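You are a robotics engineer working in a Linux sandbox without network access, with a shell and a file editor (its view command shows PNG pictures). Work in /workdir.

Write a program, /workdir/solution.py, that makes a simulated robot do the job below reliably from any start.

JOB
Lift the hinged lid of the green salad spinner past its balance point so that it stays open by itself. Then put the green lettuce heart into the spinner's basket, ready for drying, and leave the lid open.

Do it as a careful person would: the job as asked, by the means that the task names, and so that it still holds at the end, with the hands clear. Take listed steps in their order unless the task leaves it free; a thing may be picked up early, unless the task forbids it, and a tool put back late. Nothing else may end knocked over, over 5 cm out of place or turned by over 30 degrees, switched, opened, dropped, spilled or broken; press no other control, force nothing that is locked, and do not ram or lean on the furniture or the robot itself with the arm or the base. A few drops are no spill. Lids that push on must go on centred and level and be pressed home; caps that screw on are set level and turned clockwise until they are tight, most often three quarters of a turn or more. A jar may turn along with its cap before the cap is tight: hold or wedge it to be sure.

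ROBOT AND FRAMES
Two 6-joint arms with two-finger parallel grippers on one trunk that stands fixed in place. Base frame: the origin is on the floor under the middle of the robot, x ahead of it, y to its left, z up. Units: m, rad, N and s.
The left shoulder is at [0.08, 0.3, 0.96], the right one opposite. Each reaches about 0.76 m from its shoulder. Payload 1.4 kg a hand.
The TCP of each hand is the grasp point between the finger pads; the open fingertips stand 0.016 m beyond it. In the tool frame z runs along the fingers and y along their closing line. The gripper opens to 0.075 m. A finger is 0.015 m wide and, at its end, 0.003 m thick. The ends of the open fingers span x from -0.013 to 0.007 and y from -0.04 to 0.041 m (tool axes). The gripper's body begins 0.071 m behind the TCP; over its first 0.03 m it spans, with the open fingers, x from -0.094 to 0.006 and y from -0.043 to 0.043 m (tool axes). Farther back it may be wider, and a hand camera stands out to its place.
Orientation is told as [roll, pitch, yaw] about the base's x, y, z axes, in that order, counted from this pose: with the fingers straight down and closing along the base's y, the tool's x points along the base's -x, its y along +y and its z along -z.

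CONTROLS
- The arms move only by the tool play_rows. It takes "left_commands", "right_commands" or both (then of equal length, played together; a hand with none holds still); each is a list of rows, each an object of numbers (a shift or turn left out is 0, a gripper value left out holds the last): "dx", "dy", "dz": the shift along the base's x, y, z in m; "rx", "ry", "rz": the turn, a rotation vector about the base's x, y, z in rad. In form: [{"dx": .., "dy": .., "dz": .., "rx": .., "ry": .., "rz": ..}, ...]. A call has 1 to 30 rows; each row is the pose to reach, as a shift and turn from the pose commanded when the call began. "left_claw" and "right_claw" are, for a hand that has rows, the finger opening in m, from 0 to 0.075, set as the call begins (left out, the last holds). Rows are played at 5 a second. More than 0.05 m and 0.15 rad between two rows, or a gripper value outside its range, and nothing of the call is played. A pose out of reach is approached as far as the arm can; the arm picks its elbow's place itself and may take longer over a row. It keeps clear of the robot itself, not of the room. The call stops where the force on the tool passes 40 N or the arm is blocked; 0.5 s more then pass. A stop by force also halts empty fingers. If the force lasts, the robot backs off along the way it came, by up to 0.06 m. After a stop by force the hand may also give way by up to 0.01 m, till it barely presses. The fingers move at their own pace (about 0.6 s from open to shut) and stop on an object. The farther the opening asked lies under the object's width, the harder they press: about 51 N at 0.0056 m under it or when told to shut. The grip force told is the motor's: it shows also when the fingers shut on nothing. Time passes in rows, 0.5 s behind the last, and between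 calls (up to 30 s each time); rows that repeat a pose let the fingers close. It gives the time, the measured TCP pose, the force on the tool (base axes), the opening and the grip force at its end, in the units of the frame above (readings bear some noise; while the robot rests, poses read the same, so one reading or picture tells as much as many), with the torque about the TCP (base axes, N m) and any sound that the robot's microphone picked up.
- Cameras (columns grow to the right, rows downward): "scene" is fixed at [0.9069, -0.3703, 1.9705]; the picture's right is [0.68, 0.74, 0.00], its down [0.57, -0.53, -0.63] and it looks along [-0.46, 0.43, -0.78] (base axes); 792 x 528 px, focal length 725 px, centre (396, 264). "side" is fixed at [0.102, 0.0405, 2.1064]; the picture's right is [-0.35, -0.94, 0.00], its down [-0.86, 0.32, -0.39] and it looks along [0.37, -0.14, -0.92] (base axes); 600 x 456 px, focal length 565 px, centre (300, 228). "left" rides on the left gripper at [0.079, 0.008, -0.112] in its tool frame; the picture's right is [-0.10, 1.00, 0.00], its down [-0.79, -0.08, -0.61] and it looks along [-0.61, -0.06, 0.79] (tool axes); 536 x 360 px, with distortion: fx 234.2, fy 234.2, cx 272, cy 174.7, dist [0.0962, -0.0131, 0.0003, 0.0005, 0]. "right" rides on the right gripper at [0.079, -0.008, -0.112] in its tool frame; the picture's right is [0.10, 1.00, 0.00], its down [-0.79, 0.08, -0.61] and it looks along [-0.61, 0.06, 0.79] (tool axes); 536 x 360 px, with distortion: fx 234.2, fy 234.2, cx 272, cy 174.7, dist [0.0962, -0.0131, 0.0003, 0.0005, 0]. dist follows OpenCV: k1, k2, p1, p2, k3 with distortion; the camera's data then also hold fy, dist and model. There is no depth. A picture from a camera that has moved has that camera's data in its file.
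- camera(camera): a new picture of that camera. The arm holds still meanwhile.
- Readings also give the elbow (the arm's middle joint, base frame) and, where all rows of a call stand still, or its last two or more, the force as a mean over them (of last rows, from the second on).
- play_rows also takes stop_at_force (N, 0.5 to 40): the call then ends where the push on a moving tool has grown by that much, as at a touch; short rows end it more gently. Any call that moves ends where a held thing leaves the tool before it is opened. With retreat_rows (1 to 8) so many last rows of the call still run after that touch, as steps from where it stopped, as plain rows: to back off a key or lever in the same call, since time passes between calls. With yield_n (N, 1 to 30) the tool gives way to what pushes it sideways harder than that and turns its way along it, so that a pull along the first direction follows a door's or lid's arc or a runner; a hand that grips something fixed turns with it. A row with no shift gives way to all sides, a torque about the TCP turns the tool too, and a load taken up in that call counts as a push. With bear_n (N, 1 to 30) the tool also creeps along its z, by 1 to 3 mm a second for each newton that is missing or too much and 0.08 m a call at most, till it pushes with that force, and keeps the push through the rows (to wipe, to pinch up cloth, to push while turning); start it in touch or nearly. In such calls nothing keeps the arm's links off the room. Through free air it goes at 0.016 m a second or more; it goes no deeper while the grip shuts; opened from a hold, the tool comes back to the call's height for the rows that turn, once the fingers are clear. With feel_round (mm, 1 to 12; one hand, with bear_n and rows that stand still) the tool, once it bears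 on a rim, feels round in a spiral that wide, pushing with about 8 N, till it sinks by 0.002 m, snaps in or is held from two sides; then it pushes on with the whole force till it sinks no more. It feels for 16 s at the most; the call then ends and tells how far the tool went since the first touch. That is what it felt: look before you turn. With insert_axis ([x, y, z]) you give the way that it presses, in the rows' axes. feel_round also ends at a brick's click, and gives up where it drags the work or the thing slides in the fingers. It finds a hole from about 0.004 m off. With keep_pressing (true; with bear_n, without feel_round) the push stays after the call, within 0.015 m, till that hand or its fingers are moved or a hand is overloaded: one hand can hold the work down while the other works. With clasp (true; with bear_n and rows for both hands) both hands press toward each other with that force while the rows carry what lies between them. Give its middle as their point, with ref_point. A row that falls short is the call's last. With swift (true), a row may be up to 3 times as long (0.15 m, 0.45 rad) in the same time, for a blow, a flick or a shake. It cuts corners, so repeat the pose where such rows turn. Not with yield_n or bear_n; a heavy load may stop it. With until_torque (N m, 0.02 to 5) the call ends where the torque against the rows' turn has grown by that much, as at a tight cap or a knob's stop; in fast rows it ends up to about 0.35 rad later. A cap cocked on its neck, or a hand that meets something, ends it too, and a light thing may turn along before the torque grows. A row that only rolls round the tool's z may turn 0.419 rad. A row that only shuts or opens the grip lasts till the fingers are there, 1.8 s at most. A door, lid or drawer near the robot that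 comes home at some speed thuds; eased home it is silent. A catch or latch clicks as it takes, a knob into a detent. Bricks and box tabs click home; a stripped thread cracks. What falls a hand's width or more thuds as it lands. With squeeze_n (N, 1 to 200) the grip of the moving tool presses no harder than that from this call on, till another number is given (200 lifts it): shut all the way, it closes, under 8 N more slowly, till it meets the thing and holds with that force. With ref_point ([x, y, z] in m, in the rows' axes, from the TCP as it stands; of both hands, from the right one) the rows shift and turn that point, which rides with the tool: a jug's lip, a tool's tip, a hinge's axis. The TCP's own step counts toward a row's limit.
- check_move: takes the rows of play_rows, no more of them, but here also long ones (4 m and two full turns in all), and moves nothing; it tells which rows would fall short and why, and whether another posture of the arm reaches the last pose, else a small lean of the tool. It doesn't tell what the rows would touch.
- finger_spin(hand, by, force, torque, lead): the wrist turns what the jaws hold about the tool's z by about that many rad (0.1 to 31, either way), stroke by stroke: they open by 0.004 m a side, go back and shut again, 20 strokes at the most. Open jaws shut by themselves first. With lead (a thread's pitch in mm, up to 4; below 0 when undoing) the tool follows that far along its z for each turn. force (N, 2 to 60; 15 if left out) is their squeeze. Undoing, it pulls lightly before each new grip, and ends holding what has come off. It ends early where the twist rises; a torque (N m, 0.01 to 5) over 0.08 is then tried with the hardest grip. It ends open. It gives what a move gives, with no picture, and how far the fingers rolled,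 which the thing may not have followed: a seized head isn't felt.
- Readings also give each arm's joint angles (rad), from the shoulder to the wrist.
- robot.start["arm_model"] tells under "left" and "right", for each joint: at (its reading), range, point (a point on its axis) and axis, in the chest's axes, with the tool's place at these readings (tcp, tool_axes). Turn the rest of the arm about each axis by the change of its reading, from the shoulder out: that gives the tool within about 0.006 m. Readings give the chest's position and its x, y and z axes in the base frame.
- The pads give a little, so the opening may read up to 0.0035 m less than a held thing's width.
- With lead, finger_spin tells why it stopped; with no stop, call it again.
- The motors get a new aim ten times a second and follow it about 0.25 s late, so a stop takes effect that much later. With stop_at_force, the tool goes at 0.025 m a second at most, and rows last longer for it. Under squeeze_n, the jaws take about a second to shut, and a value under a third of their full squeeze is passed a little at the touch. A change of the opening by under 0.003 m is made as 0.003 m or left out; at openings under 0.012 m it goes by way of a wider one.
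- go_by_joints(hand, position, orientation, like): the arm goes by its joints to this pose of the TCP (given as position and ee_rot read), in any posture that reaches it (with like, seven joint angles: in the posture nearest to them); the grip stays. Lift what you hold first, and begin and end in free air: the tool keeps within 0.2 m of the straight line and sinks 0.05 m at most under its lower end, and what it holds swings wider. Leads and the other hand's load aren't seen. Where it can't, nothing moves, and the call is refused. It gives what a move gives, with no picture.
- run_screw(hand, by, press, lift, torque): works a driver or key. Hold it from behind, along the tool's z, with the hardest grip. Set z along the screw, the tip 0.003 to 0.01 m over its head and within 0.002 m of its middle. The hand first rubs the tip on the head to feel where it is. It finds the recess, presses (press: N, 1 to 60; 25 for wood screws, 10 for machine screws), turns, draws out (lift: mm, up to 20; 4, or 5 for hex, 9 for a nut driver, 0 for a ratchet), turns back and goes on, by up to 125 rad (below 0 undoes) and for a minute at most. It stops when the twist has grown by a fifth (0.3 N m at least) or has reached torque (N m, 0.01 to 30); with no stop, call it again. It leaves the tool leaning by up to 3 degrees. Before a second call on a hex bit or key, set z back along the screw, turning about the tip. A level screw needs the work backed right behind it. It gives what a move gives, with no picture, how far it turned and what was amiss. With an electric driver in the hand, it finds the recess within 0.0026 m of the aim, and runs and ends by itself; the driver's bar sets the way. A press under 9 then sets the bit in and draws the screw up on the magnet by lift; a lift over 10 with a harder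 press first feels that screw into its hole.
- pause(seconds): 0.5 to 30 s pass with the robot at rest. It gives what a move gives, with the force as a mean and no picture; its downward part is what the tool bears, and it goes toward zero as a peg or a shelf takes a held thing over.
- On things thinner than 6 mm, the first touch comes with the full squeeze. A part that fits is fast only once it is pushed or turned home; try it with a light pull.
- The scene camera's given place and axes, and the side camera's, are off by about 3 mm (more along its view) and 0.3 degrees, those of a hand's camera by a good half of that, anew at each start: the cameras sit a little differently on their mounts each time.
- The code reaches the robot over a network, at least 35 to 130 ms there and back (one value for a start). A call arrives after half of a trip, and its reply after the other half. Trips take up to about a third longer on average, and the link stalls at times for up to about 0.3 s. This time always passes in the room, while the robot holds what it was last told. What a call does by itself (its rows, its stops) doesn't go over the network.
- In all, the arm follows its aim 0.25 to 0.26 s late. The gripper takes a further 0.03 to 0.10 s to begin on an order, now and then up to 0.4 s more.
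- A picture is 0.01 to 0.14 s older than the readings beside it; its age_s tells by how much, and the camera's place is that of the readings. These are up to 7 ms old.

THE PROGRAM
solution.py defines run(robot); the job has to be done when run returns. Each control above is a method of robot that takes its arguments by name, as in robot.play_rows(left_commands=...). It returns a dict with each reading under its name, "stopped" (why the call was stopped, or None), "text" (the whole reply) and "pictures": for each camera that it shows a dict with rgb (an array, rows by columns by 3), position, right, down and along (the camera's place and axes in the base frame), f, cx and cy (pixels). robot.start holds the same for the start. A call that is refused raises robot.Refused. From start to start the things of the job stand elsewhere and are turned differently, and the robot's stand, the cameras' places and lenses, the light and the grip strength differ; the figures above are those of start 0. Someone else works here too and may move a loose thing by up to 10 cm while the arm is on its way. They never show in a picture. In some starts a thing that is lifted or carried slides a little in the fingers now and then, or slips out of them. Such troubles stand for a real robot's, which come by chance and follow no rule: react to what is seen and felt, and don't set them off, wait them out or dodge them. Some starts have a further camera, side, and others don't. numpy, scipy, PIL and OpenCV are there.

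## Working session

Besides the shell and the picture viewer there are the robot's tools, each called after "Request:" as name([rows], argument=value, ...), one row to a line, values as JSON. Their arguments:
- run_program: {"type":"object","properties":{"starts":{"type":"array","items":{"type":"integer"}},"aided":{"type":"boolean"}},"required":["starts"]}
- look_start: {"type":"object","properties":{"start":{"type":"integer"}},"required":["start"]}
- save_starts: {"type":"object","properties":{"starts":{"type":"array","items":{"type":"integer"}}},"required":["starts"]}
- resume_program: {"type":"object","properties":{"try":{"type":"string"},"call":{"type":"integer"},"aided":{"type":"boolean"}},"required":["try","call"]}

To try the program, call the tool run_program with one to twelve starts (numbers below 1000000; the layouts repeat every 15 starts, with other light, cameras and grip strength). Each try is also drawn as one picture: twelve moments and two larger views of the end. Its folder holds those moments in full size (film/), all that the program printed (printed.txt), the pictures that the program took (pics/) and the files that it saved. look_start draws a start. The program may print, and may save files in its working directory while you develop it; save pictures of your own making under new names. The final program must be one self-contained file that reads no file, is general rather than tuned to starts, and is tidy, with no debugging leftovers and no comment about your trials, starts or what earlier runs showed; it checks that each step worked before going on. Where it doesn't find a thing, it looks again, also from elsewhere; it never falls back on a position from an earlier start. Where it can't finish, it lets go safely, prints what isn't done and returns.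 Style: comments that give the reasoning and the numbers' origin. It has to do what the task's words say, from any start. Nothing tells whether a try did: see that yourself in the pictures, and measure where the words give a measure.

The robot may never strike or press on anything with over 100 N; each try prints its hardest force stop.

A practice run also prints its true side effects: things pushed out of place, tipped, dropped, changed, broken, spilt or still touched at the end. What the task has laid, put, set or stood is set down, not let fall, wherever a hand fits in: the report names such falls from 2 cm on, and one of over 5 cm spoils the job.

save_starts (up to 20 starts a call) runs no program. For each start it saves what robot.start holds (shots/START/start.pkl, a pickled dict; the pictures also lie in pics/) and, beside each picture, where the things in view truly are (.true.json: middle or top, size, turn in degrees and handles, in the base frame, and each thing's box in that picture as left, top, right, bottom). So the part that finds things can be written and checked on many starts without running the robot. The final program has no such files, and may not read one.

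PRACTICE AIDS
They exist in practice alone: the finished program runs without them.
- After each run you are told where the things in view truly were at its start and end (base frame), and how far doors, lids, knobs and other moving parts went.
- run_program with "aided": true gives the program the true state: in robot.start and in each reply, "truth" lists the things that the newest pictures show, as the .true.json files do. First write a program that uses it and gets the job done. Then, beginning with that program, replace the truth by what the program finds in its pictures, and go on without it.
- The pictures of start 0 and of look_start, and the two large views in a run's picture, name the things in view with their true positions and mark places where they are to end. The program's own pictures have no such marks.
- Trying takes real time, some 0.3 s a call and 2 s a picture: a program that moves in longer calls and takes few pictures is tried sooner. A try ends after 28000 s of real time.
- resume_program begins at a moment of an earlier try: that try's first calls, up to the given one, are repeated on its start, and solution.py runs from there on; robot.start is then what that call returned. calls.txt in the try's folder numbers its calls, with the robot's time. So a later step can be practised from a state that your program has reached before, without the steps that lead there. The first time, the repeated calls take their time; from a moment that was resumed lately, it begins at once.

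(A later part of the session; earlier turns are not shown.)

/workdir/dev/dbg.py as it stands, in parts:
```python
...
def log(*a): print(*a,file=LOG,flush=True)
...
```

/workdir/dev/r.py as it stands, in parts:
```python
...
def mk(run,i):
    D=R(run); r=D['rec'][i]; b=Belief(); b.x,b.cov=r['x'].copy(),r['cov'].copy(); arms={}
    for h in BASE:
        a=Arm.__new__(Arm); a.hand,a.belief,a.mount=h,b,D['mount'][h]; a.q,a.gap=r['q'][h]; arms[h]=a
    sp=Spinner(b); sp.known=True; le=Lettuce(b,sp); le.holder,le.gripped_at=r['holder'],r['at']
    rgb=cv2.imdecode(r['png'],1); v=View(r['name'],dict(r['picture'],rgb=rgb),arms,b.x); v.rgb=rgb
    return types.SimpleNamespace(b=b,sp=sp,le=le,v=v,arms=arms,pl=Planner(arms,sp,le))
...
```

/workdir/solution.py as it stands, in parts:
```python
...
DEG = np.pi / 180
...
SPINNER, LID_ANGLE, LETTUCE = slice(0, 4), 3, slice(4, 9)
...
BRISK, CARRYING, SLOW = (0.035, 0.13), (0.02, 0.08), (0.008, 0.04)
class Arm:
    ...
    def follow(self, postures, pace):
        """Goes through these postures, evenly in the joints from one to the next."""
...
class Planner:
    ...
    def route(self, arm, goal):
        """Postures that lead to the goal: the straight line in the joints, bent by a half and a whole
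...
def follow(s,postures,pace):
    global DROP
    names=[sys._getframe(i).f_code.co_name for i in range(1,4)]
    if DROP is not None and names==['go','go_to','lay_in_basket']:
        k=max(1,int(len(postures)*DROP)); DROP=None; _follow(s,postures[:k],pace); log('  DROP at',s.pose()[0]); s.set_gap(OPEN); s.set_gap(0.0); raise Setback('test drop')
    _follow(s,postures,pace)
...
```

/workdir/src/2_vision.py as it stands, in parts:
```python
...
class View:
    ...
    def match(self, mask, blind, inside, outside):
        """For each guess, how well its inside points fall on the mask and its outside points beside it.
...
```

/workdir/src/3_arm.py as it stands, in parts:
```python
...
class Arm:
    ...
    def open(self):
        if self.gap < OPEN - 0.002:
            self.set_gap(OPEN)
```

Request:
run_program(starts=[48,49,50,51,52,53,54,56])

```text
start 48: the program ran to its end; ended at 167 s after 97 calls; force stops 0; side effects: none; picture: runs/014_start48/film.png
truly, at the start (base frame, m): salad spinner lid middle [0.545, 0.0, 1.072], turned to -0.0 degrees (shut 0.0, open 100.0); lettuce heart middle [0.463, 0.287, 0.931], turned 23.0 degrees; felt waxing pad middle [0.46, 0.515, 0.925], turned 97.0 degrees; market tray middle [0.5, -0.5, 0.93], turned 90.0 degrees; comfrey packet middle [0.58, 0.52, 0.909], turned 86.0 degrees; spinner basket middle [0.55, 0.0, 0.986], turned to 0.0 degrees (shut 0.0, open 360.0); salad spinner middle [0.55, -0.015, 0.983], turned -90.0 degrees; salad spinner crank middle [0.55, -0.195, 0.977], turned to 0.0 degrees (shut 0.0, open 360.0)
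truly, at the end (base frame, m): salad spinner lid middle [0.689, 0.001, 1.199], turned to 98.8 degrees (shut 0.0, open 100.0); lettuce heart middle [0.542, -0.009, 0.984], turned 30.0 degrees; spinner basket top [0.543, 0.001, 0.954], turned -88.0 degrees; spinner basket middle [0.543, 0.001, 0.986], turned to 2.2 degrees (shut 0.0, open 360.0); salad spinner middle [0.543, -0.014, 0.983], turned -90.0 degrees; salad spinner crank middle [0.543, -0.194, 0.977], turned to 0.6 degrees (shut 0.0, open 360.0); market tray middle [0.5, -0.5, 0.93], turned 90.0 degrees; bottle capper lever middle [0.803, -0.12, 1.244], turned to -0.0 degrees (shut 0.0, open 53.0)
truly, parts that move: salad spinner lid turns from 0 (shut) to 100 (open) degrees: -0 at the start, -0 to 98.8 on the way, 98.8 at the end; spinner basket turns from 0 (shut) to 360 (open) degrees: 0 at the start, 0 to 0 on the way, -0 at the end; salad spinner crank turns from 0 (shut) to 360 (open) degrees: 0 at the start, 0 to 0.6 on the way, 0.6 at the end; bottle capper lever turns from 0 (shut) to 53 (open) degrees: -0 at the start, -0 to -0 on the way, -0 at the end; spinner basket turns from 0 (shut) to 360 (open) degrees: -0 at the start, -0 to -0 on the way, -0 at the end; spinner basket turns from 0 (shut) to 360 (open) degrees: 0 at the start, 0 to 2.2 on the way, 2.2 at the end; soap press lever turns from 0 (shut) to 53 (open) degrees: -0 at the start, -0 to -0 on the way, -0 at the end
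Setback: test drop.
The lid stands open.
The lettuce lies in the basket.

start 49: the program ran to its end; ended at 184 s after 110 calls; force stops 0; side effects: none; picture: runs/014_start49/film.png
truly, at the start (base frame, m): salad spinner lid middle [0.545, 0.0, 1.072], turned to -0.0 degrees (shut 0.0, open 100.0); lettuce heart middle [0.694, 0.227, 0.931], turned -44.0 degrees; felt waxing pad middle [0.545, 0.37, 0.925], turned 97.0 degrees; market tray middle [0.5, -0.5, 0.93], turned 90.0 degrees; comfrey packet middle [0.58, 0.52, 0.909], turned 86.0 degrees; spinner basket middle [0.55, 0.0, 0.986], turned to 0.0 degrees (shut 0.0, open 360.0); salad spinner middle [0.55, -0.015, 0.983], turned -90.0 degrees; salad spinner crank middle [0.55, -0.195, 0.977], turned to 0.0 degrees (shut 0.0, open 360.0)
truly, at the end (base frame, m): salad spinner lid middle [0.69, -0.002, 1.2], turned to 98.1 degrees (shut 0.0, open 100.0); lettuce heart middle [0.583, 0.002, 0.993], turned -88.0 degrees; spinner basket top [0.546, 0.0, 0.954], turned -91.0 degrees; felt waxing pad middle [0.515, 0.41, 0.925], turned 90.0 degrees; market tray middle [0.5, -0.5, 0.93], turned 90.0 degrees; salad spinner crank middle [0.543, -0.195, 0.977], turned to -0.1 degrees (shut 0.0, open 360.0); comfrey packet middle [0.58, 0.52, 0.909], turned 86.0 degrees
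truly, parts that move: salad spinner lid turns from 0 (shut) to 100 (open) degrees: -0 at the start, -0 to 98.1 on the way, 98.1 at the end; spinner basket turns from 0 (shut) to 360 (open) degrees: 0 at the start, 0 to 0 on the way, 0 at the end; salad spinner crank turns from 0 (shut) to 360 (open) degrees: 0 at the start, -0.1 to 0 on the way, -0.1 at the end; bottle capper lever turns from 0 (shut) to 53 (open) degrees: -0 at the start, -0 to -0 on the way, -0 at the end; spinner basket turns from 0 (shut) to 360 (open) degrees: 0 at the start, 0 to 0 on the way, 0 at the end; spinner basket turns from 0 (shut) to 360 (open) degrees: 0 at the start, -0.5 to 0 on the way, -0.4 at the end; soap press lever turns from 0 (shut) to 53 (open) degrees: -0 at the start, -0 to -0 on the way, -0 at the end
Setback: test drop.
The lid stands open.
The lettuce lies in the basket.

start 50: the program ran to its end; ended at 354 s after 235 calls; force stops 0; side effects: lettuce heart on the floor; picture: runs/014_start50/film.png
truly, at the start (base frame, m): salad spinner lid middle [0.545, 0.0, 1.072], turned to -0.0 degrees (shut 0.0, open 100.0); lettuce heart middle [0.636, 0.244, 0.931], turned -32.0 degrees; felt waxing pad middle [0.46, 0.401, 0.925], turned 97.0 degrees; market tray middle [0.5, -0.5, 0.93], turned 90.0 degrees; comfrey packet middle [0.58, 0.52, 0.909], turned 86.0 degrees; spinner basket middle [0.55, 0.0, 0.986], turned to 0.0 degrees (shut 0.0, open 360.0); salad spinner middle [0.55, -0.015, 0.983], turned -90.0 degrees; salad spinner crank middle [0.55, -0.195, 0.977], turned to 0.0 degrees (shut 0.0, open 360.0)
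truly, at the end (base frame, m): salad spinner lid middle [0.688, 0.0, 1.2], turned to 96.7 degrees (shut 0.0, open 100.0); spinner basket top [0.547, 0.001, 0.954], turned -90.0 degrees; felt waxing pad middle [0.446, 0.396, 0.925], turned 104.0 degrees; market tray middle [0.5, -0.5, 0.93], turned 90.0 degrees; salad spinner crank middle [0.546, -0.194, 0.977], turned to 0.0 degrees (shut 0.0, open 360.0); comfrey packet middle [0.58, 0.52, 0.909], turned 86.0 degrees
truly, parts that move: salad spinner lid turns from 0 (shut) to 100 (open) degrees: -0 at the start, -0 to 96.7 on the way, 96.7 at the end; spinner basket turns from 0 (shut) to 360 (open) degrees: 0 at the start, 0 to 0 on the way, 0 at the end; salad spinner crank turns from 0 (shut) to 360 (open) degrees: 0 at the start, 0 to 0 on the way, 0 at the end; bottle capper lever turns from 0 (shut) to 53 (open) degrees: -0 at the start, -0 to -0 on the way, -0 at the end; spinner basket turns from 0 (shut) to 360 (open) degrees: 0 at the start, 0 to 0 on the way, 0 at the end; soap press lever turns from 0 (shut) to 53 (open) degrees: -0 at the start, -0 to -0 on the way, -0 at the end
Setback: test drop.
Setback: the lettuce heart is nowhere to be seen.
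Setback: the lettuce heart is nowhere to be seen.
Setback: the lettuce heart is nowhere to be seen.
Setback: the lettuce heart is nowhere to be seen.
Setback: the lettuce heart is nowhere to be seen.
Setback: the lettuce heart is nowhere to be seen.
Setback: the lettuce heart is nowhere to be seen.
The lid stands open.
Not done: the lettuce isn't seen in the basket.

start 51: the program ran to its end; ended at 343 s after 227 calls; force stops 0; side effects: none; picture: runs/014_start51/film.png
truly, at the start (base frame, m): salad spinner lid middle [0.595, -0.15, 1.072], turned to -0.0 degrees (shut 0.0, open 100.0); lettuce heart middle [0.524, 0.094, 0.931], turned 71.0 degrees; felt waxing pad middle [0.414, 0.22, 0.925], turned 97.0 degrees; salad spinner crank middle [0.6, -0.345, 0.977], turned to 0.0 degrees (shut 0.0, open 360.0); salad spinner middle [0.6, -0.165, 0.983], turned -90.0 degrees; comfrey packet middle [0.63, 0.37, 0.909], turned 86.0 degrees; spinner basket middle [0.6, -0.15, 0.986], turned to 0.0 degrees (shut 0.0, open 360.0); market tray middle [0.55, -0.65, 0.93], turned 90.0 degrees
truly, at the end (base frame, m): salad spinner lid middle [0.743, -0.156, 1.199], turned to 98.5 degrees (shut 0.0, open 100.0); lettuce heart middle [1.047, -0.171, 0.931], turned 34.0 degrees; felt waxing pad middle [0.414, 0.22, 0.925], turned 97.0 degrees; salad spinner crank middle [0.589, -0.344, 0.977], turned to 0.0 degrees (shut 0.0, open 360.0)
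truly, parts that move: salad spinner lid turns from 0 (shut) to 100 (open) degrees: -0 at the start, -0 to 98.5 on the way, 98.5 at the end; salad spinner crank turns from 0 (shut) to 360 (open) degrees: 0 at the start, 0 to 0 on the way, 0 at the end; spinner basket turns from 0 (shut) to 360 (open) degrees: 0 at the start, 0 to 0 on the way, 0 at the end; bottle capper lever turns from 0 (shut) to 53 (open) degrees: -0 at the start, -0 to -0 on the way, -0 at the end; spinner basket turns from 0 (shut) to 360 (open) degrees: 0 at the start, 0 to 0 on the way, 0 at the end; soap press lever turns from 0 (shut) to 53 (open) degrees: -0 at the start, -0 to -0 on the way, -0 at the end
Setback: test drop.
Setback: the lettuce heart is nowhere to be seen.
Setback: the lettuce heart is nowhere to be seen.
Setback: the lettuce heart is nowhere to be seen.
Setback: the lettuce heart is nowhere to be seen.
Setback: the lettuce heart is nowhere to be seen.
Setback: the lettuce heart is nowhere to be seen.
Setback: the lettuce heart is nowhere to be seen.
The lid stands open.
Not done: the lettuce isn't seen in the basket.

start 52: the program ran to its end; ended at 178 s after 102 calls; force stops 0; side effects: wax pad was pushed out of place; picture: runs/014_start52/film.png
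truly, at the start (base frame, m): salad spinner lid middle [0.545, 0.0, 1.072], turned to -0.0 degrees (shut 0.0, open 100.0); lettuce heart middle [0.677, 0.218, 0.931], turned -37.0 degrees; felt waxing pad middle [0.539, 0.37, 0.925], turned 97.0 degrees; market tray middle [0.5, -0.5, 0.93], turned 90.0 degrees; comfrey packet middle [0.58, 0.52, 0.909], turned 86.0 degrees; spinner basket middle [0.55, 0.0, 0.986], turned to 0.0 degrees (shut 0.0, open 360.0); salad spinner crank middle [0.55, -0.195, 0.977], turned to 0.0 degrees (shut 0.0, open 360.0); salad spinner middle [0.55, -0.015, 0.983], turned -90.0 degrees
truly, at the end (base frame, m): salad spinner lid middle [0.69, -0.002, 1.2], turned to 96.7 degrees (shut 0.0, open 100.0); lettuce heart middle [0.571, 0.008, 0.987], turned -75.0 degrees; felt waxing pad middle [0.47, 0.352, 0.925], turned 89.0 degrees; market tray middle [0.5, -0.5, 0.93], turned 90.0 degrees; salad spinner crank middle [0.543, -0.192, 0.977], turned to 0.0 degrees (shut 0.0, open 360.0); comfrey packet middle [0.572, 0.542, 0.909], turned 98.0 degrees
truly, parts that move: salad spinner lid turns from 0 (shut) to 100 (open) degrees: -0 at the start, -0 to 96.8 on the way, 96.7 at the end; spinner basket turns from 0 (shut) to 360 (open) degrees: 0 at the start, 0 to 0.1 on the way, 0.1 at the end; salad spinner crank turns from 0 (shut) to 360 (open) degrees: 0 at the start, 0 to 0 on the way, 0 at the end; bottle capper lever turns from 0 (shut) to 53 (open) degrees: -0 at the start, -0 to -0 on the way, -0 at the end; soap press lever turns from 0 (shut) to 53 (open) degrees: -0 at the start, -0 to -0 on the way, -0 at the end; spinner basket turns from 0 (shut) to 360 (open) degrees: 0 at the start, 0 to 0.1 on the way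, 0.1 at the end; spinner basket turns from 0 (shut) to 360 (open) degrees: 0 at the start, 0 to 0 on the way, 0 at the end
Setback: test drop.
The lid stands open.
The lettuce lies in the basket.

start 53: the program ran to its end; ended at 168 s after 102 calls; force stops 0; side effects: loose packet was pushed out of place; picture: runs/014_start53/film.png
truly, at the start (base frame, m): salad spinner lid middle [0.545, 0.0, 1.072], turned to -0.0 degrees (shut 0.0, open 100.0); lettuce heart middle [0.665, 0.261, 0.931], turned -1.0 degrees; felt waxing pad middle [0.541, 0.37, 0.925], turned 97.0 degrees; market tray middle [0.5, -0.5, 0.93], turned 90.0 degrees; comfrey packet middle [0.58, 0.52, 0.909], turned 86.0 degrees; spinner basket middle [0.55, 0.0, 0.986], turned to 0.0 degrees (shut 0.0, open 360.0); salad spinner middle [0.55, -0.015, 0.983], turned -90.0 degrees; salad spinner crank middle [0.55, -0.195, 0.977], turned to 0.0 degrees (shut 0.0, open 360.0)
truly, at the end (base frame, m): salad spinner lid middle [0.69, 0.0, 1.2], turned to 97.8 degrees (shut 0.0, open 100.0); lettuce heart middle [0.578, 0.018, 0.985], turned -61.0 degrees; spinner basket top [0.546, 0.002, 0.954], turned -92.0 degrees; felt waxing pad middle [0.522, 0.391, 0.925], turned 109.0 degrees; market tray middle [0.5, -0.5, 0.93], turned 90.0 degrees; salad spinner crank middle [0.543, -0.193, 0.977], turned to -0.3 degrees (shut 0.0, open 360.0); comfrey packet middle [0.518, 0.604, 0.909], turned 125.0 degrees
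truly, parts that move: salad spinner lid turns from 0 (shut) to 100 (open) degrees: -0 at the start, -0 to 97.9 on the way, 97.8 at the end; spinner basket turns from 0 (shut) to 360 (open) degrees: 0 at the start, 0 to 0 on the way, 0 at the end; salad spinner crank turns from 0 (shut) to 360 (open) degrees: 0 at the start, -0.3 to 0 on the way, -0.3 at the end; bottle capper lever turns from 0 (shut) to 53 (open) degrees: -0 at the start, -0 to -0 on the way, -0 at the end; spinner basket turns from 0 (shut) to 360 (open) degrees: 0 at the start, 0 to 0 on the way, 0 at the end; spinner basket turns from 0 (shut) to 360 (open) degrees: 0 at the start, -1.1 to 0 on the way, -1.1 at the end; soap press lever turns from 0 (shut) to 53 (open) degrees: -0 at the start, -0 to -0 on the way, -0 at the end
Setback: test drop.
The lid stands open.
The lettuce lies in the basket.

start 54: the program ran to its end; ended at 169 s after 100 calls; force stops 0; side effects: none; picture: runs/014_start54/film.png
truly, at the start (base frame, m): salad spinner lid middle [0.545, 0.0, 1.072], turned to -0.0 degrees (shut 0.0, open 100.0); lettuce heart middle [0.487, 0.287, 0.931], turned -42.0 degrees; felt waxing pad middle [0.46, 0.487, 0.925], turned 97.0 degrees; market tray middle [0.5, -0.5, 0.93], turned 90.0 degrees; comfrey packet middle [0.58, 0.52, 0.909], turned 86.0 degrees; spinner basket middle [0.55, 0.0, 0.986], turned to 0.0 degrees (shut 0.0, open 360.0); salad spinner middle [0.55, -0.015, 0.983], turned -90.0 degrees; salad spinner crank middle [0.55, -0.195, 0.977], turned to 0.0 degrees (shut 0.0, open 360.0)
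truly, at the end (base frame, m): salad spinner lid middle [0.687, 0.0, 1.2], turned to 96.4 degrees (shut 0.0, open 100.0); lettuce heart middle [0.566, 0.003, 0.983], turned -75.0 degrees; spinner basket top [0.547, 0.0, 0.954], turned -90.0 degrees; felt waxing pad middle [0.46, 0.487, 0.925], turned 97.0 degrees; market tray middle [0.5, -0.5, 0.93], turned 90.0 degrees; salad spinner crank middle [0.547, -0.195, 0.977], turned to -0.1 degrees (shut 0.0, open 360.0); comfrey packet middle [0.58, 0.52, 0.909], turned 86.0 degrees
truly, parts that move: salad spinner lid turns from 0 (shut) to 100 (open) degrees: -0 at the start, -0 to 96.4 on the way, 96.4 at the end; spinner basket turns from 0 (shut) to 360 (open) degrees: 0 at the start, 0 to 0 on the way, 0 at the end; salad spinner crank turns from 0 (shut) to 360 (open) degrees: 0 at the start, -0.1 to 0 on the way, -0.1 at the end; bottle capper lever turns from 0 (shut) to 53 (open) degrees: -0 at the start, -0 to -0 on the way, -0 at the end; spinner basket turns from 0 (shut) to 360 (open) degrees: 0 at the start, -0.4 to 0 on the way, -0.4 at the end; soap press lever turns from 0 (shut) to 53 (open) degrees: -0 at the start, -0 to -0 on the way, -0 at the end
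Setback: test drop.
The lid stands open.
The lettuce lies in the basket.

start 56: the program ran to its end; ended at 229 s after 127 calls; force stops 0; side effects: none; picture: runs/014_start56/film.png
truly, at the start (base frame, m): salad spinner lid middle [0.545, -0.1, 1.072], turned to -0.0 degrees (shut 0.0, open 100.0); lettuce heart middle [0.423, 0.144, 0.931], turned 28.0 degrees; felt waxing pad middle [0.46, 0.315, 0.925], turned 97.0 degrees; market tray middle [0.5, -0.6, 0.93], turned 90.0 degrees; comfrey packet middle [0.58, 0.42, 0.909], turned 86.0 degrees; salad spinner crank middle [0.55, -0.295, 0.977], turned to 0.0 degrees (shut 0.0, open 360.0)
truly, at the end (base frame, m): salad spinner lid middle [0.693, -0.104, 1.2], turned to 98.4 degrees (shut 0.0, open 100.0); lettuce heart middle [0.583, -0.097, 0.985], turned 91.0 degrees; spinner basket top [0.548, -0.097, 0.954], turned -93.0 degrees; felt waxing pad middle [0.46, 0.315, 0.925], turned 97.0 degrees; salad spinner crank middle [0.539, -0.292, 0.977], turned to -0.0 degrees (shut 0.0, open 360.0); comfrey packet middle [0.58, 0.42, 0.909], turned 86.0 degrees; market tray middle [0.5, -0.6, 0.93], turned 90.0 degrees
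truly, parts that move: salad spinner lid turns from 0 (shut) to 100 (open) degrees: -0 at the start, -0 to 98.4 on the way, 98.4 at the end; salad spinner crank turns from 0 (shut) to 360 (open) degrees: 0 at the start, 0 to 0 on the way, -0 at the end; spinner basket turns from 0 (shut) to 360 (open) degrees: 0 at the start, 0 to 0 on the way, 0 at the end; bottle capper lever turns from 0 (shut) to 53 (open) degrees: -0 at the start, -0 to -0 on the way, -0 at the end; soap press lever turns from 0 (shut) to 53 (open) degrees: -0 at the start, -0 to -0 on the way, -0 at the end; spinner basket turns from 0 (shut) to 360 (open) degrees: 0 at the start, 0 to 0 on the way, 0 at the end; spinner basket turns from 0 (shut) to 360 (open) degrees: 0 at the start, -0.1 to 0 on the way, -0.1 at the end
Setback: test drop.
The lid stands open.
The lettuce lies in the basket.
```

```bash
cd /workdir && wc -l src/*.py solution.py && tail -3 solution.py && for n in 48 49 50 51 52 53 54 56; do echo "== $n"; grep -A40 'DROP at' runs/014_start$n/log.txt | grep -E 'DROP|fit [0-9]+ lettuce|heard' | head -4 | cut -c1-190; done; python3 dev/sum.py 014 | cut -c1-420
```

```text
   203 src/1_geometry.py
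   419 src/2_vision.py
   132 src/3_arm.py
   341 src/4_plan.py
   407 src/5_job.py
  1595 solution.py
  3097 total
for n in 'take_handle reach_under_lid pick lay_in_basket survey_lid'.split(): _shifter(n)
NOSIDE=False
DROP=float(np.random.default_rng().uniform(0.35,0.75))
== 48
  DROP at [0.508 0.213 1.101]
    play l 4 t 95.8 at [0.512 0.212 1.104] err [ 3.4 -1.8  3.9] 1.3deg gap 0.075 F [-1.7, 1.2, -3.0]  ['heard: thud']
  fit 23 lettuce [('scene', 28), ('side', 29)] sup [0.8  0.68] sur 2 [671.5 278.9 931.3  44.6  -0.1] d [ 1.5 -1.1  0.3 14.6 -0.1] 
  fit 24 lettuce [('scene', 28), ('side', 29)] sup [0.54 0.53] sur 2 [680.4 286.8 931.2 221.3  -0.1] d [10.4  6.8  0.2 11.3 -0.1] 
== 49
  DROP at [0.58  0.305 1.147]
    play l 4 t 97.2 at [0.58  0.305 1.148] err [-0.1 -0.1  1. ] 0.2deg gap 0.075 F [2.9, 0.4, -1.3]  ['heard: thud']
  fit 24 lettuce [('scene', 30), ('side', 31)] sup [0.96 0.87] sur 4 [589.2 370.1 930.7  97.9   0. ] d [-0.8  0.1 -0.3 22.9  0. ] 
  fit 25 lettuce [('scene', 30), ('side', 31)] sup [0.59 0.6 ] sur 2 [586.5 374.9 931.3 270.9   0. ] d [-3.5  4.9  0.3 15.9  0. ] 
== 50
  DROP at [0.582 0.33  1.087]
    play l 4 t 94.7 at [0.583 0.33  1.097] err [1.4 0.3 9.8] 1.4deg gap 0.075 F [2.1, -0.7, -0.6]  ['heard: thud']
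    play l 4 t 100.4 at [0.584 0.332 1.103] err [0.9 2.2 6.4] 1.4deg gap 0.0 F [1.4, 0.0, 0.0]  ['heard: thud']
== 51
  DROP at [0.537 0.034 1.115]
    play r 4 t 109.1 at [0.539 0.036 1.125] err [ 1.5  1.3 10.4] 2.2deg gap 0.0749 F [1.6, 1.6, -0.2]  ['heard: thud']
== 52
  DROP at [0.577 0.314 1.136]
  fit 24 lettuce [('scene', 30), ('side', 31)] sup [0.41 0.61] sur 1 [590.7 439.4 931.7  82.4  -0.5] d [ 0.7 -0.6  0.7 -7.6 -0.5] 
  fit 25 lettuce [('scene', 30), ('side', 31)] sup [0.65 0.59] sur 3 [590.9 448.4 932.8 261.1   0.3] d [ 0.9  8.4  1.8 -8.9  0.3] 
  fit 26 lettuce [('scene', 30), ('side', 31), ('left', 32)] sup [0.39 0.47 0.38] sur 1 [588.8 436.4 931.4  79.8  -0.1] d [ -1.2  -3.6   0.4 -10.2  -0.1]  hand [1.2 0.3 0.3] off [-0.5  0.3  
== 53
  DROP at [0.57  0.263 1.156]
    play l 4 t 96.6 at [0.573 0.261 1.161] err [ 3.2 -1.7  4.7] 1.4deg gap 0.0751 F [5.0, -1.0, 1.5]  ['heard: thud']
  fit 24 lettuce [('scene', 30), ('side', 31)] sup [0.   0.91] sur 2 [550.4 538.3 931.1  12.3  -0. ] d [ 0.4  8.3  0.1 12.3 -0. ] 
  fit 25 lettuce [('scene', 30), ('side', 31)] sup [0.   0.74] sur 3 [561.4 540.6 931.1 190.3   0. ] d [11.4 10.6  0.1 10.3  0. ] 
== 54
  DROP at [0.542 0.261 1.105]
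  fit 23 lettuce [('scene', 27), ('side', 28)] sup [0.57 0.51] sur 3 [616.  393.4 930.7 114.9   0.2] d [  6.  -16.6  -0.3   9.9   0.2] 
  fit 24 lettuce [('scene', 27), ('side', 28)] sup [0.95 0.67] sur 2 [618.2 399.2 930.3 293.   -0.8] d [  8.2 -10.8  -0.7   8.   -0.8] 
  fit 25 lettuce [('scene', 27), ('side', 28), ('left', 29)] sup [0.58 0.51 0.36] sur 2 [614.5 393.7 930.6 114.    0.3] d [ 4.5 -6.3 -0.4  9.   0.3]  hand [ 3.1 -0.6  0.4] off [-0.2  0.2  0.
== 56
  DROP at [0.495 0.012 1.174]
    play r 4 t 108.6 at [0.495 0.012 1.177] err [-0.2 -0.1  3.2] 0.5deg gap 0.075 F [-1.9, -0.9, -1.7]  ['heard: thud']
  fit 24 lettuce [('scene', 30), ('side', 31)] sup [0.  0.9] sur 1 [659.3 173.5 931.2 154.9   0. ] d [  9.3   3.5   0.2 -10.1   0. ] 
  fit 25 lettuce [('scene', 30), ('side', 31)] sup [0.   0.66] sur 1 [653.4 175.3 931.1 334.8   0.1] d [  3.4   5.3   0.1 -10.2   0.1] 
== 014_start48 pick l 2.5; held[-9 1 14 ] 41 r 14 l 7 s 13; !! lay_in_basket test drop; share left 0.00; pick l 2.2; held[-9 3 13 ] 38 r 13 l 7 s 14; held[-9 3 13 ] 38 r 13 l 7 s 14; held[-10 2 14 ] 45 r 14 l 8 s 16; share left 0.99
   low ['8:sal reach_und 0.45/1', '31:let lay_in_ba 0.00/0', '32:let lay_in_ba 0.02/0', '33:let lay_in_ba 0.06/0', '34:let lay_in_ba 0.00/0', '35:let lay_in_ba 0.22/1', '36:let lay_in_ba 0.07/1'] big ['pick@89.4 15', 'pick@137.4 31', 'lay_in_ba@144.4 15', 'clear_han@167.2 370'] gaps 0.063 0.0 0.0629 0.0606
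== 014_start49 pick l 2.9; held[-9 2 16 ] 46 r 14 l 8 s 13; !! lay_in_basket test drop; share right 0.00; pick l 3.2; held[-16 -1 9 ] 29 r 13 l 7 s 10; held[-15 -3 12 ] 36 r 14 l 8 s 10; held[-14 -3 14 ] 41 r 15 l 9 s 10; share right 0.84
   low ['7:sal reach_und 0.31/0', '9:sal reach_und 0.31/0', '32:let lay_in_ba 0.54/3', '35:sal lay_in_ba 0.45/3'] big ['pick@90.7 26', 'lay_in_ba@102.9 17', 'lay_in_ba@163.4 15'] gaps 0.0622 0.0619 0.0 0.0603 0.0584 0.0582
== 014_start50 pick l 2.5; held[-7 -1 13 ] 42 r 14 l 8 s 13; !! lay_in_basket test drop; share right 0.00; !! locate_lettuce the lettuce heart is nowhere to be seen; share right 0.00; !! locate_lettuce the lettuce heart is nowhere to be seen; share right 0.00; !! locate_lettuce the lettuce heart is nowhere to be seen; share right 0.00; !! locate_lettuce the lettuce heart is nowhere to be seen; share right 0.00; !! lo
   low ['7:sal reach_und 0.32/0', '9:sal reach_und 0.37/0'] big ['lay_in_ba@93.1 17'] gaps 0.0643 0.0644 0.0643 0.0
== 014_start51 pick r 2.0; held[-13 -0 10 ] 38 r 15 l 8 s 13; !! lay_in_basket test drop; share right 0.00; !! locate_lettuce the lettuce heart is nowhere to be seen; share right 0.00; !! locate_lettuce the lettuce heart is nowhere to be seen; share right 0.00; !! locate_lettuce the lettuce heart is nowhere to be seen; share right 0.00; !! locate_lettuce the lettuce heart is nowhere to be seen; share right 0.00; !! l
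   low ['7:sal reach_und 0.28/8', '8:sal reach_und 0.88/19', '9:sal reach_und 0.40/0'] big ['raise_lid@34.3 29', 'let_go_of@47.5 18', 'pick@103.3 21'] gaps 0.0631 0.0
== 014_start52 pick l 2.7; held[-6 1 12 ] 43 r 13 l 7 s 15; !! lay_in_basket test drop; share left 0.00; pick l 5.7; held[-14 -2 -2 ] -25 r 10 l 8 s 21; held[-9 1 8 ] -1 r 5 l 3 s 8; held[-14 -3 4 ] -38 r 13 l 10 s 24; share right 0.92
   low ['7:sal reach_und 0.32/1', '9:sal reach_und 0.36/1', '32:let lay_in_ba 0.45/0', '33:let lay_in_ba 0.09/1', '34:let lay_in_ba 0.42/3', '35:let lay_in_ba 0.45/0', '36:let lay_in_ba 0.51/2', '37:let lay_in_ba 0.42/1', '39:let lay_in_ba 0.17/0', '40:let lay_in_ba 0.32/1', '42:let lay_in_ba 0.53/2', '43:let lay_in_ba 0.31/3', '44:let lay_in_ba 0.43/0', '45:sal lay_in_ba 0.43/1'] big ['pick@89.1 24'] gaps 0.0627 0.0
== 014_start53 pick l 2.3; held[-11 1 11 ] 42 r 14 l 8 s 13; !! lay_in_basket test drop; share left 0.00; pick l 2.1; held[-9 1 16 ] 44 r 14 l 8 s 13; held[-8 0 16 ] 44 r 14 l 8 s 13; held[-12 1 17 ] 51 r 14 l 9 s 14; share left 1.00
   low ['7:sal reach_und 0.33/1', '9:sal reach_und 0.34/3', '31:let lay_in_ba 0.51/2'] big ['pick@89.0 25', 'pick@136.0 18'] gaps 0.0622 0.0 0.0602
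== 014_start54 pick l 3.1; held[-11 0 15 ] 41 r 13 l 7 s 12; !! lay_in_basket test drop; share left 0.00; pick l 3.4; held[-11 -2 14 ] 43 r 13 l 7 s 12; held[-11 -2 14 ] 42 r 14 l 8 s 13; held[-12 -2 13 ] 40 r 13 l 7 s 13; share left 0.85
   low ['7:sal reach_und 0.32/0', '9:sal reach_und 0.34/1', '27:let pick 0.50/1', '28:let pick 0.46/1', '29:let pick 0.52/1', '33:let lay_in_ba 0.51/0'] big ['pick@86.8 15', 'pick@136.6 23'] gaps 0.0624 0.0 0.0596 0.0592 0.0588
== 014_start56 pick r 1.6; held[-9 0 10 ] 38 r 15 l 9 s 13; !! lay_in_basket test drop; share right 0.00; pick l 15.5; turn l 3.8; pick r 0.9; held[-15 -1 7 ] 32 r 15 l 9 s 10; held[-15 -1 8 ] 31 r 15 l 9 s 10; held[-15 -1 8 ] 31 r 15 l 9 s 10; share right 0.89
   low ['7:sal reach_und 0.34/0', '9:sal reach_und 0.33/0'] big ['raise_lid@32.3 15', 'reach_und@43.0 15', 'pick@100.7 21', 'pick@153.6 23', 'pick@202.4 22'] gaps 0.0632 0.0 0.0614 0.0611 0.0614 0.0611
```

```bash
cd /workdir && tail -14 runs/014_start48/log.txt | cut -c1-230; echo; awk '/^take_handle/{f=1} f' runs/014_start51/log.txt | head -46 | cut -c1-220
```

```text
      held [-10.   2.  14.] [-0.7   0.04  0.71] margin 0.10 room 14 let 8 sink 16
    play l 7 t 151.0 at [ 0.545 -0.038  1.016] err [-0.2  1.1  4.9] 1.0deg gap 0.0606 F [-3.5, 2.1, -1.5]  
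    play l 1 t 151.8 at [ 0.547 -0.04   1.011] err [ 1.4 -0.2 -0.3] 0.1deg gap 0.0606 F [-6.1, 4.5, -4.6]  
let_go_of_lettuce ['left']
    play l 4 t 153.4 at [ 0.547 -0.039  1.014] err [0.5 0.5 2.4] 0.2deg gap 0.0667 F [-4.7, 2.7, -3.6]  
    play l 4 t 155.1 at [ 0.548 -0.04   1.014] err [ 0.9 -0.4 -0.1] 0.3deg gap 0.0749 F [3.1, -2.2, 2.2]  
    play l 18 t 159.3 at [ 0.541 -0.042  1.14 ] err [ 4.4 -4.5 -8.4] 0.5deg gap 0.0747 F [3.9, -1.7, 0.9]  
look_into_basket []
    play l 25 t 165.9 at [0.459 0.038 1.176] err [-0.9  0.6 11.3] 1.4deg gap 0.0747 F [4.5, -2.6, 2.2]  
  fit 40 salad s [('left', 37)] sup [0.81] sur 1 [543.9   3.4  -1.2  99.5] d [-0.6  1.5 -0.6  0.3]  hand [-0.1 -1.2 -2.3] off [ 0.  -0.   0.5  0.8 -0.2 -4.2]
  share left 0.99
put_back []
clear_hands []
    play l 19 t 167.2 at [0.467 0.087 1.182] err [ 198.9 -312.2   -4.1] 127.6deg gap 0.0747 F [-0.6, -0.3, -3.2]  

take_handle ['']
    play l 12 t 23.2 at [ 0.442 -0.148  1.097] err [3.5 1.8 7.3] 0.9deg gap 0.0749 F [3.0, -2.7, 2.2]  
  fit 5 salad s [('left', 4)] sup [0.83] sur 1 [ 599.9 -149.8   -0.1    0. ] d [ 0.2 -0.   0.1  0. ]  hand [-2.5 -1.  -1.1] off [-0.1  0.2  0.3  2.1 -0.   2.2]
    play l 4 t 24.7 at [ 0.464 -0.15   1.086] err [-5.  -0.8 -3.6] 0.2deg gap 0.0749 F [-4.3, 5.6, -1.3]  
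    play l 1 t 25.5 at [ 0.469 -0.15   1.09 ] err [ 0.6 -0.5 -0.3] 0.1deg gap 0.0749 F [-2.9, 4.3, -1.9]  
  fit 6 salad s [('left', 5)] sup [0.69] sur 2 [ 599.9 -149.5    0.2    0. ] d [-0.   0.3  0.2  0. ]  hand [-1.3 -1.1  0.1] off [-0.2  0.1  0.2  2.2  0.3  2.3]
    play l 4 t 26.9 at [ 0.498 -0.151  1.09 ] err [-1.  -0.8  0.3] 0.2deg gap 0.0749 F [-1.6, 4.1, -0.8]  
    play l 10 t 30.5 at [ 0.498 -0.151  1.09 ] err [ 0. -0.  0.] 0.1deg gap 0.0499 F [-3.7, 5.0, -0.2]  
raise_lid ['']
    play l 16 t 34.3 at [ 0.536 -0.158  1.18 ] err [ -6.7  -8.6 -27.4] 4.1deg gap 0.0499 F [-12.7, 14.2, -6.3]  
reach_under_lid ['']
    play r 4 t 36.1 at [ 0.275 -0.394  1.185] err [-1.1 -1.3 -1.4] 0.5deg gap 0.0 F [1.2, 0.2, 1.7]  
    play r 16 t 40.6 at [ 0.479 -0.275  1.112] err [-2.  -1.5 -1.8] 0.4deg gap 0.0 F [0.9, -1.1, 3.1]  
  fit 7 salad s [('right', 6)] sup [0.28] sur 8 [ 601.3 -151.2    0.1   22.7] d [ 1.4 -1.8 -0.  -7.3]  hand [-1.7  2.6  2.7] off [ 0.4  0.   0.5  2.7  0.3 -0.3]
  fit 8 salad s [('right', 6), ('scene', 7), ('side', 8)] sup [0.28 0.81 0.88] sur 19 [ 608.8 -155.1   -0.2   23.5] d [ 8.9 -5.7 -0.4 -6.5]  hand [-1.6  0.5  4.2] off [ 0.3  0.1  0.4  2.5  0.1 -0.2]
    play r 3 t 42.1 at [ 0.508 -0.249  1.099] err [-4.9  3.  -1.4] 1.0deg gap 0.0 F [-4.9, -0.2, 0.1]  
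    play r 3 t 43.3 at [ 0.542 -0.228  1.105] err [-0.  -2.2 -1.4] 0.5deg gap 0.0 F [-5.3, -0.2, -0.3]  
  fit 9 salad s [('right', 9)] sup [0.4] sur 0 [ 608.9 -155.    -0.2   23.6] d [ 0.1  0.1 -0.   0. ]  hand [-1.5  0.6  0.1] off [ 0.3  0.1  0.5  2.2  0.2 -0.1]
  fit 10 salad s [('right', 9), ('scene', 10), ('side', 11)] sup [0.39 0.86 0.89] sur 0 [ 609.1 -155.4   -0.4   23.4] d [ 0.3 -0.3 -0.1 -0.1]  hand [-1.3  0.2 -0.2] off [ 0.3  0.1  0.4  2.3  0.2 -0. ]
    play r 3 t 45.0 at [ 0.551 -0.226  1.113] err [  3.5  -0.2 -12.6] 1.5deg gap 0.0 F [-1.2, -0.2, -3.7]  
    play r 2 t 45.9 at [ 0.548 -0.226  1.127] err [0.4 0.1 1.1] 0.4deg gap 0.0 F [0.0, -0.2, -2.5]  
let_go_of_handle ['left']
    play l 4 t 47.5 at [ 0.543 -0.153  1.196] err [ 6.7  4.5 16. ] 3.1deg gap 0.0749 F [-1.7, 2.2, -2.1]  
    play l 4 t 49.0 at [ 0.482 -0.153  1.175] err [ 5.5  0.9 -1. ] 0.6deg gap 0.0749 F [5.5, -11.8, 1.4]  
    play l 24 t 55.1 at [0.27  0.395 1.188] err [-0.4  0.4  8.4] 1.1deg gap 0.0749 F [1.3, 0.3, 3.1]  
push_lid_over ['']
    play r 30 t 61.7 at [ 0.722 -0.173  1.261] err [-6.4 -4.1 23.1] 2.6deg gap 0.0 F [-13.9, -3.2, -4.1]  
    play r 4 t 63.1 at [ 0.729 -0.172  1.259] err [-7.  -5.  22.3] 3.3deg gap 0.0 F [-14.7, -4.5, -3.0]  
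  fit 11 salad s [('right', 12), ('scene', 13), ('side', 14)] sup [0.82 0.69 0.6 ] sur 9 [ 601.2 -151.1   -0.9   96.9] d [-7.9  4.3 -0.5  0.9]  hand [ 3.2 -0.5  1.6] off [ 0.1 -0.   0.6  2.2  0.5  0.2]
    play r 7 t 65.5 at [ 0.732 -0.175  1.264] err [ 15.8   6.9 -41.7] 5.5deg gap 0.0 F [7.9, 1.2, 3.4]  
    play r 3 t 66.7 at [ 0.678 -0.18   1.244] err [ 1.7  2.5 -0.7] 0.3deg gap 0.0 F [9.2, 0.3, 1.3]  
    play r 4 t 68.5 at [ 0.677 -0.18   1.244] err [-0.4 -0.5 -0.5] 0.1deg gap 0.0749 F [3.9, 0.8, -0.2]  
    play r 17 t 73.3 at [ 0.274 -0.395  1.187] err [-0.1  1.   4. ] 0.9deg gap 0.0749 F [2.1, 0.9, -0.6]  
  fit 12 salad s [('scene', 15), ('side', 16)] sup [0.96 0.79] sur 2 [ 597.8 -149.5   -1.9   98.2] d [-3.5  1.5 -1.   1.3] 
locate_lettuce []
  fit 13 lettuce [('scene', 17), ('side', 18)] sup [0.53 0.68] sur 1 [524.5  98.9 930.6  71.   -0.2] d [-5.5 -1.1 -0.4 11.  -0.2] 
  fit 14 lettuce [('scene', 17), ('side', 18)] sup [0.53 0.55] sur 0 [525.4 103.6 930.9 242.2  -0.1] d [-4.6  3.6 -0.1  2.2 -0.1] 
    play l 11 t 77.1 at [0.431 0.133 1.078] err [-3.6  3.8 -3.2] 0.9deg gap 0.0749 F [-3.8, 2.6, -3.4]  
  fit 15 lettuce [('scene', 17), ('side', 18), ('left', 19)] sup [0.53 0.66 0.53] sur 1 [522.9  95.  930.4  68.5  -0.8] d [-7.1  5.  -0.6  8.5 -0.8]  hand [ 0.7 -1.   0.6] off [-0.2  0.1  0.3  1.9  0.1  2.4]
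  fit 16 lettuce [('scene', 17), ('side', 18), ('left', 19)] sup [0.6  0.55 0.34] sur 2 [525.3 102.9 930.9 241.1   0.4] d [-4.7 12.9 -0.1  1.1  0.4]  hand [ 2.7 -0.7  0. ] off [-0.3  0.2  0.3  1.7  0.4  2.3]
   plan_picking right cost 2.0 [-0.013  0.665 -0.13   0.198  0.     0.533 -0.052 -1.41   0.023  0.029  0.001  0.039  0.459] 6.3s
pick ['']
    play l 11 t 87.1 at [0.273 0.394 1.185] err [ 1.9 -1.2  4.2] 0.8deg gap 0.0749 F [0.4, -1.9, -1.3]  
    play r 17 t 91.7 at [0.478 0.02  1.028] err [-3.8 -1.4  9.6] 1.1deg gap 0.0749 F [-1.2, -0.5, 2.7]  
  fit 17 lettuce [('right', 20)] sup [0.72] sur 3 [522.9  95.5 931.1  70.8  -2.2] d [-0.   0.5  0.7  2.3 -1.3]  hand [-1.2 -2.5 -4.3] off [ 0.2 -0.   0.7  2.7 -0.2 -0. ]
    play r 8 t 94.0 at [0.503 0.048 0.973] err [ 1.6 -2.4 -3.9] 0.4deg gap 0.0749 F [-7.9, -6.3, -4.1]  
```

View /workdir/runs/014_start48/film.png

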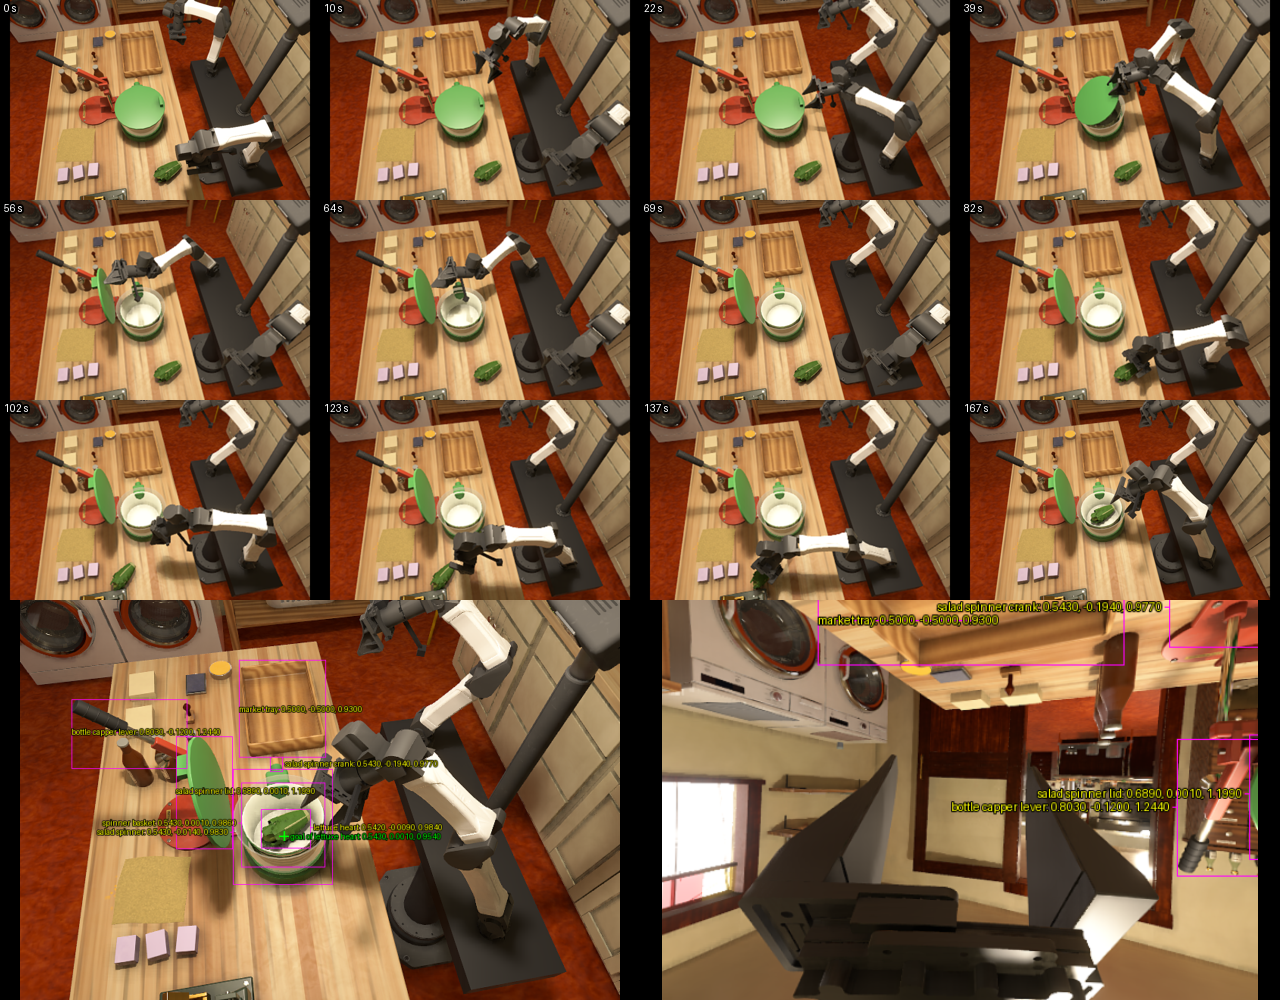

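```bash
cd /workdir && tail -4 runs/014_start48/calls.txt | cut -c1-900; python3 - <<'E'
import glob,re,numpy as np
# any other plays that took much less time than their rows?
for f in sorted(glob.glob('runs/01[2-4]*/log.txt')):
    t0=0
    for l in open(f):
        m=re.match(r'    play (\w) (\d+) t (\S+) at .* err \[([^\]]*)\] (\S+)deg',l)
        if m:
            t=float(m[3]); n=int(m[2])
            if t-t0<n*0.2-0.1 or float(m[5])>8: print(f,l.strip()[:200])
            t0=t
E
```

```text
94 159.3 s play_rows
95 165.9 s play_rows
96 166.0 s camera
97 167.2 s play_rows
runs/013_start32/log.txt play l 42 t 130.0 at [0.451 0.193 1.257] err [-117.9  161.5  100.8] 116.3deg gap 0.0412 F [-1.0, 0.8, -4.4] stopped in row 16 (left hand): the held thing left the tool; the commanded pose is now the m
runs/013_start37/log.txt play l 39 t 93.0 at [0.595 0.242 1.309] err [ 19.5 215.5 165.5] 44.1deg gap 0.0627 F [3.0, 0.3, 0.0]
runs/014_start48/log.txt play l 19 t 167.2 at [0.467 0.087 1.182] err [ 198.9 -312.2   -4.1] 127.6deg gap 0.0747 F [-0.6, -0.3, -3.2]
```

```bash
cd /workdir/dev && python3 - <<'E'
from r import *
M=mk('014_start48',37); arm=M.arms['left']; print(arm.q, M.arms['right'].q)
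M.b.x[SPINNER]=(0.5439,0.0034,-1.2*DEG,99.5*DEG)
goal=np.array([0.45,-0.45,1.45,1.3,0,0]); way=M.pl.route(arm,goal); print(np.array(way))
class Rb:
    Refused=KeyError
    def play_rows(s,**k): s.k=k; raise StopIteration
arm.robot=Rb()
try: arm.follow(way,BRISK)
except StopIteration: pass
rows=arm.robot.k['left_commands']; print(len(rows))
open('/workdir/solution.py','w').write('''rows=%r
def run(robot):
    print(robot.check_move(left_commands=rows)["text"])
    r=robot.play_rows(left_commands=rows); print(r["stopped"]); print(r["text"])
'''%rows)
E
```

```text
[-0.728  0.623  0.327  1.567  0.152 -1.475] [-0.476 -0.441  1.425  1.312  0.022  0.011]
[[ 0.45 -0.45  1.45  1.3   0.    0.  ]]
19
```

Request:
resume_program(try="014_start48", call=96)

```text
start 48: the program ran to its end; ended at 167 s after 2 calls; force stops 0; side effects: none; picture: runs/015_start48/film.png
truly, at the start (base frame, m): salad spinner lid middle [0.545, 0.0, 1.072], turned to -0.0 degrees (shut 0.0, open 100.0); lettuce heart middle [0.463, 0.287, 0.931], turned 23.0 degrees; felt waxing pad middle [0.46, 0.515, 0.925], turned 97.0 degrees; market tray middle [0.5, -0.5, 0.93], turned 90.0 degrees; comfrey packet middle [0.58, 0.52, 0.909], turned 86.0 degrees; spinner basket middle [0.55, 0.0, 0.986], turned to 0.0 degrees (shut 0.0, open 360.0); salad spinner middle [0.55, -0.015, 0.983], turned -90.0 degrees; salad spinner crank middle [0.55, -0.195, 0.977], turned to 0.0 degrees (shut 0.0, open 360.0)
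truly, at the end (base frame, m): salad spinner lid middle [0.689, 0.001, 1.199], turned to 98.8 degrees (shut 0.0, open 100.0); lettuce heart middle [0.542, -0.009, 0.984], turned 30.0 degrees; spinner basket top [0.543, 0.001, 0.954], turned -88.0 degrees; spinner basket middle [0.543, 0.001, 0.986], turned to 2.2 degrees (shut 0.0, open 360.0); salad spinner middle [0.543, -0.014, 0.983], turned -90.0 degrees; salad spinner crank middle [0.543, -0.194, 0.977], turned to 0.6 degrees (shut 0.0, open 360.0); market tray middle [0.5, -0.5, 0.93], turned 90.0 degrees; bottle capper lever middle [0.803, -0.12, 1.244], turned to -0.0 degrees (shut 0.0, open 53.0)
truly, parts that move: salad spinner lid turns from 0 (shut) to 100 (open) degrees: -0 at the start, -0 to 98.8 on the way, 98.8 at the end; spinner basket turns from 0 (shut) to 360 (open) degrees: 0 at the start, 0 to 2.2 on the way, 2.2 at the end; salad spinner crank turns from 0 (shut) to 360 (open) degrees: 0 at the start, 0 to 0.6 on the way, 0.6 at the end; bottle capper lever turns from 0 (shut) to 53 (open) degrees: -0 at the start, -0 to -0 on the way, -0 at the end; soap press lever turns from 0 (shut) to 53 (open) degrees: -0 at the start, -0 to -0 on the way, -0 at the end; spinner basket turns from 0 (shut) to 360 (open) degrees: 2.2 at the start, 2.2 to 2.2 on the way, 2.2 at the end
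every row is in reach
None
t: 167.1
left_position: [0.4648, 0.0876, 1.183]
left_ee_rot: [0.651, -0.009, -1.939]
left_force: [2.9, -1.6, 3.4]
left_ft_torque: [0.04, 0.03, 0.01]
left_finger_gap: 0.0747
left_grip_force: 0.0
left_joint angles: [0.632, 0.531, 0.0, 0.443, 1.534, 1.723, -1.354]
left_elbow: [0.184, 0.209, 1.188]
left hand out of reach, approached as far as the arm can: row 2 (row 2: joint 4 at its end (1 is at the shoulder); short by 0.01 m and 0.052 rad)
right_position: [0.2633, -0.4014, 1.1937]
right_ee_rot: [0.009, -0.85, -0.455]
right_force: [0.6, 0.2, -0.6]
right_ft_torque: [-0.06, -0.01, -0.04]
right_finger_gap: 0.0746
right_grip_force: 0.0
right_joint angles: [-0.48, -0.445, 0.0, 1.422, 1.314, 1.543, -0.016]
right_elbow: [-0.0228, -0.2571, 1.1981]
left joints allow a turn about the tool's z of: [0.698, 0.0]
chest position: [0.0002, -0.0001, 0.96]
chest axes: [[1.0, 0.0, 0.0], [0.0, 1.0, 0.0], [0.0, 0.0, 1.0]]
```

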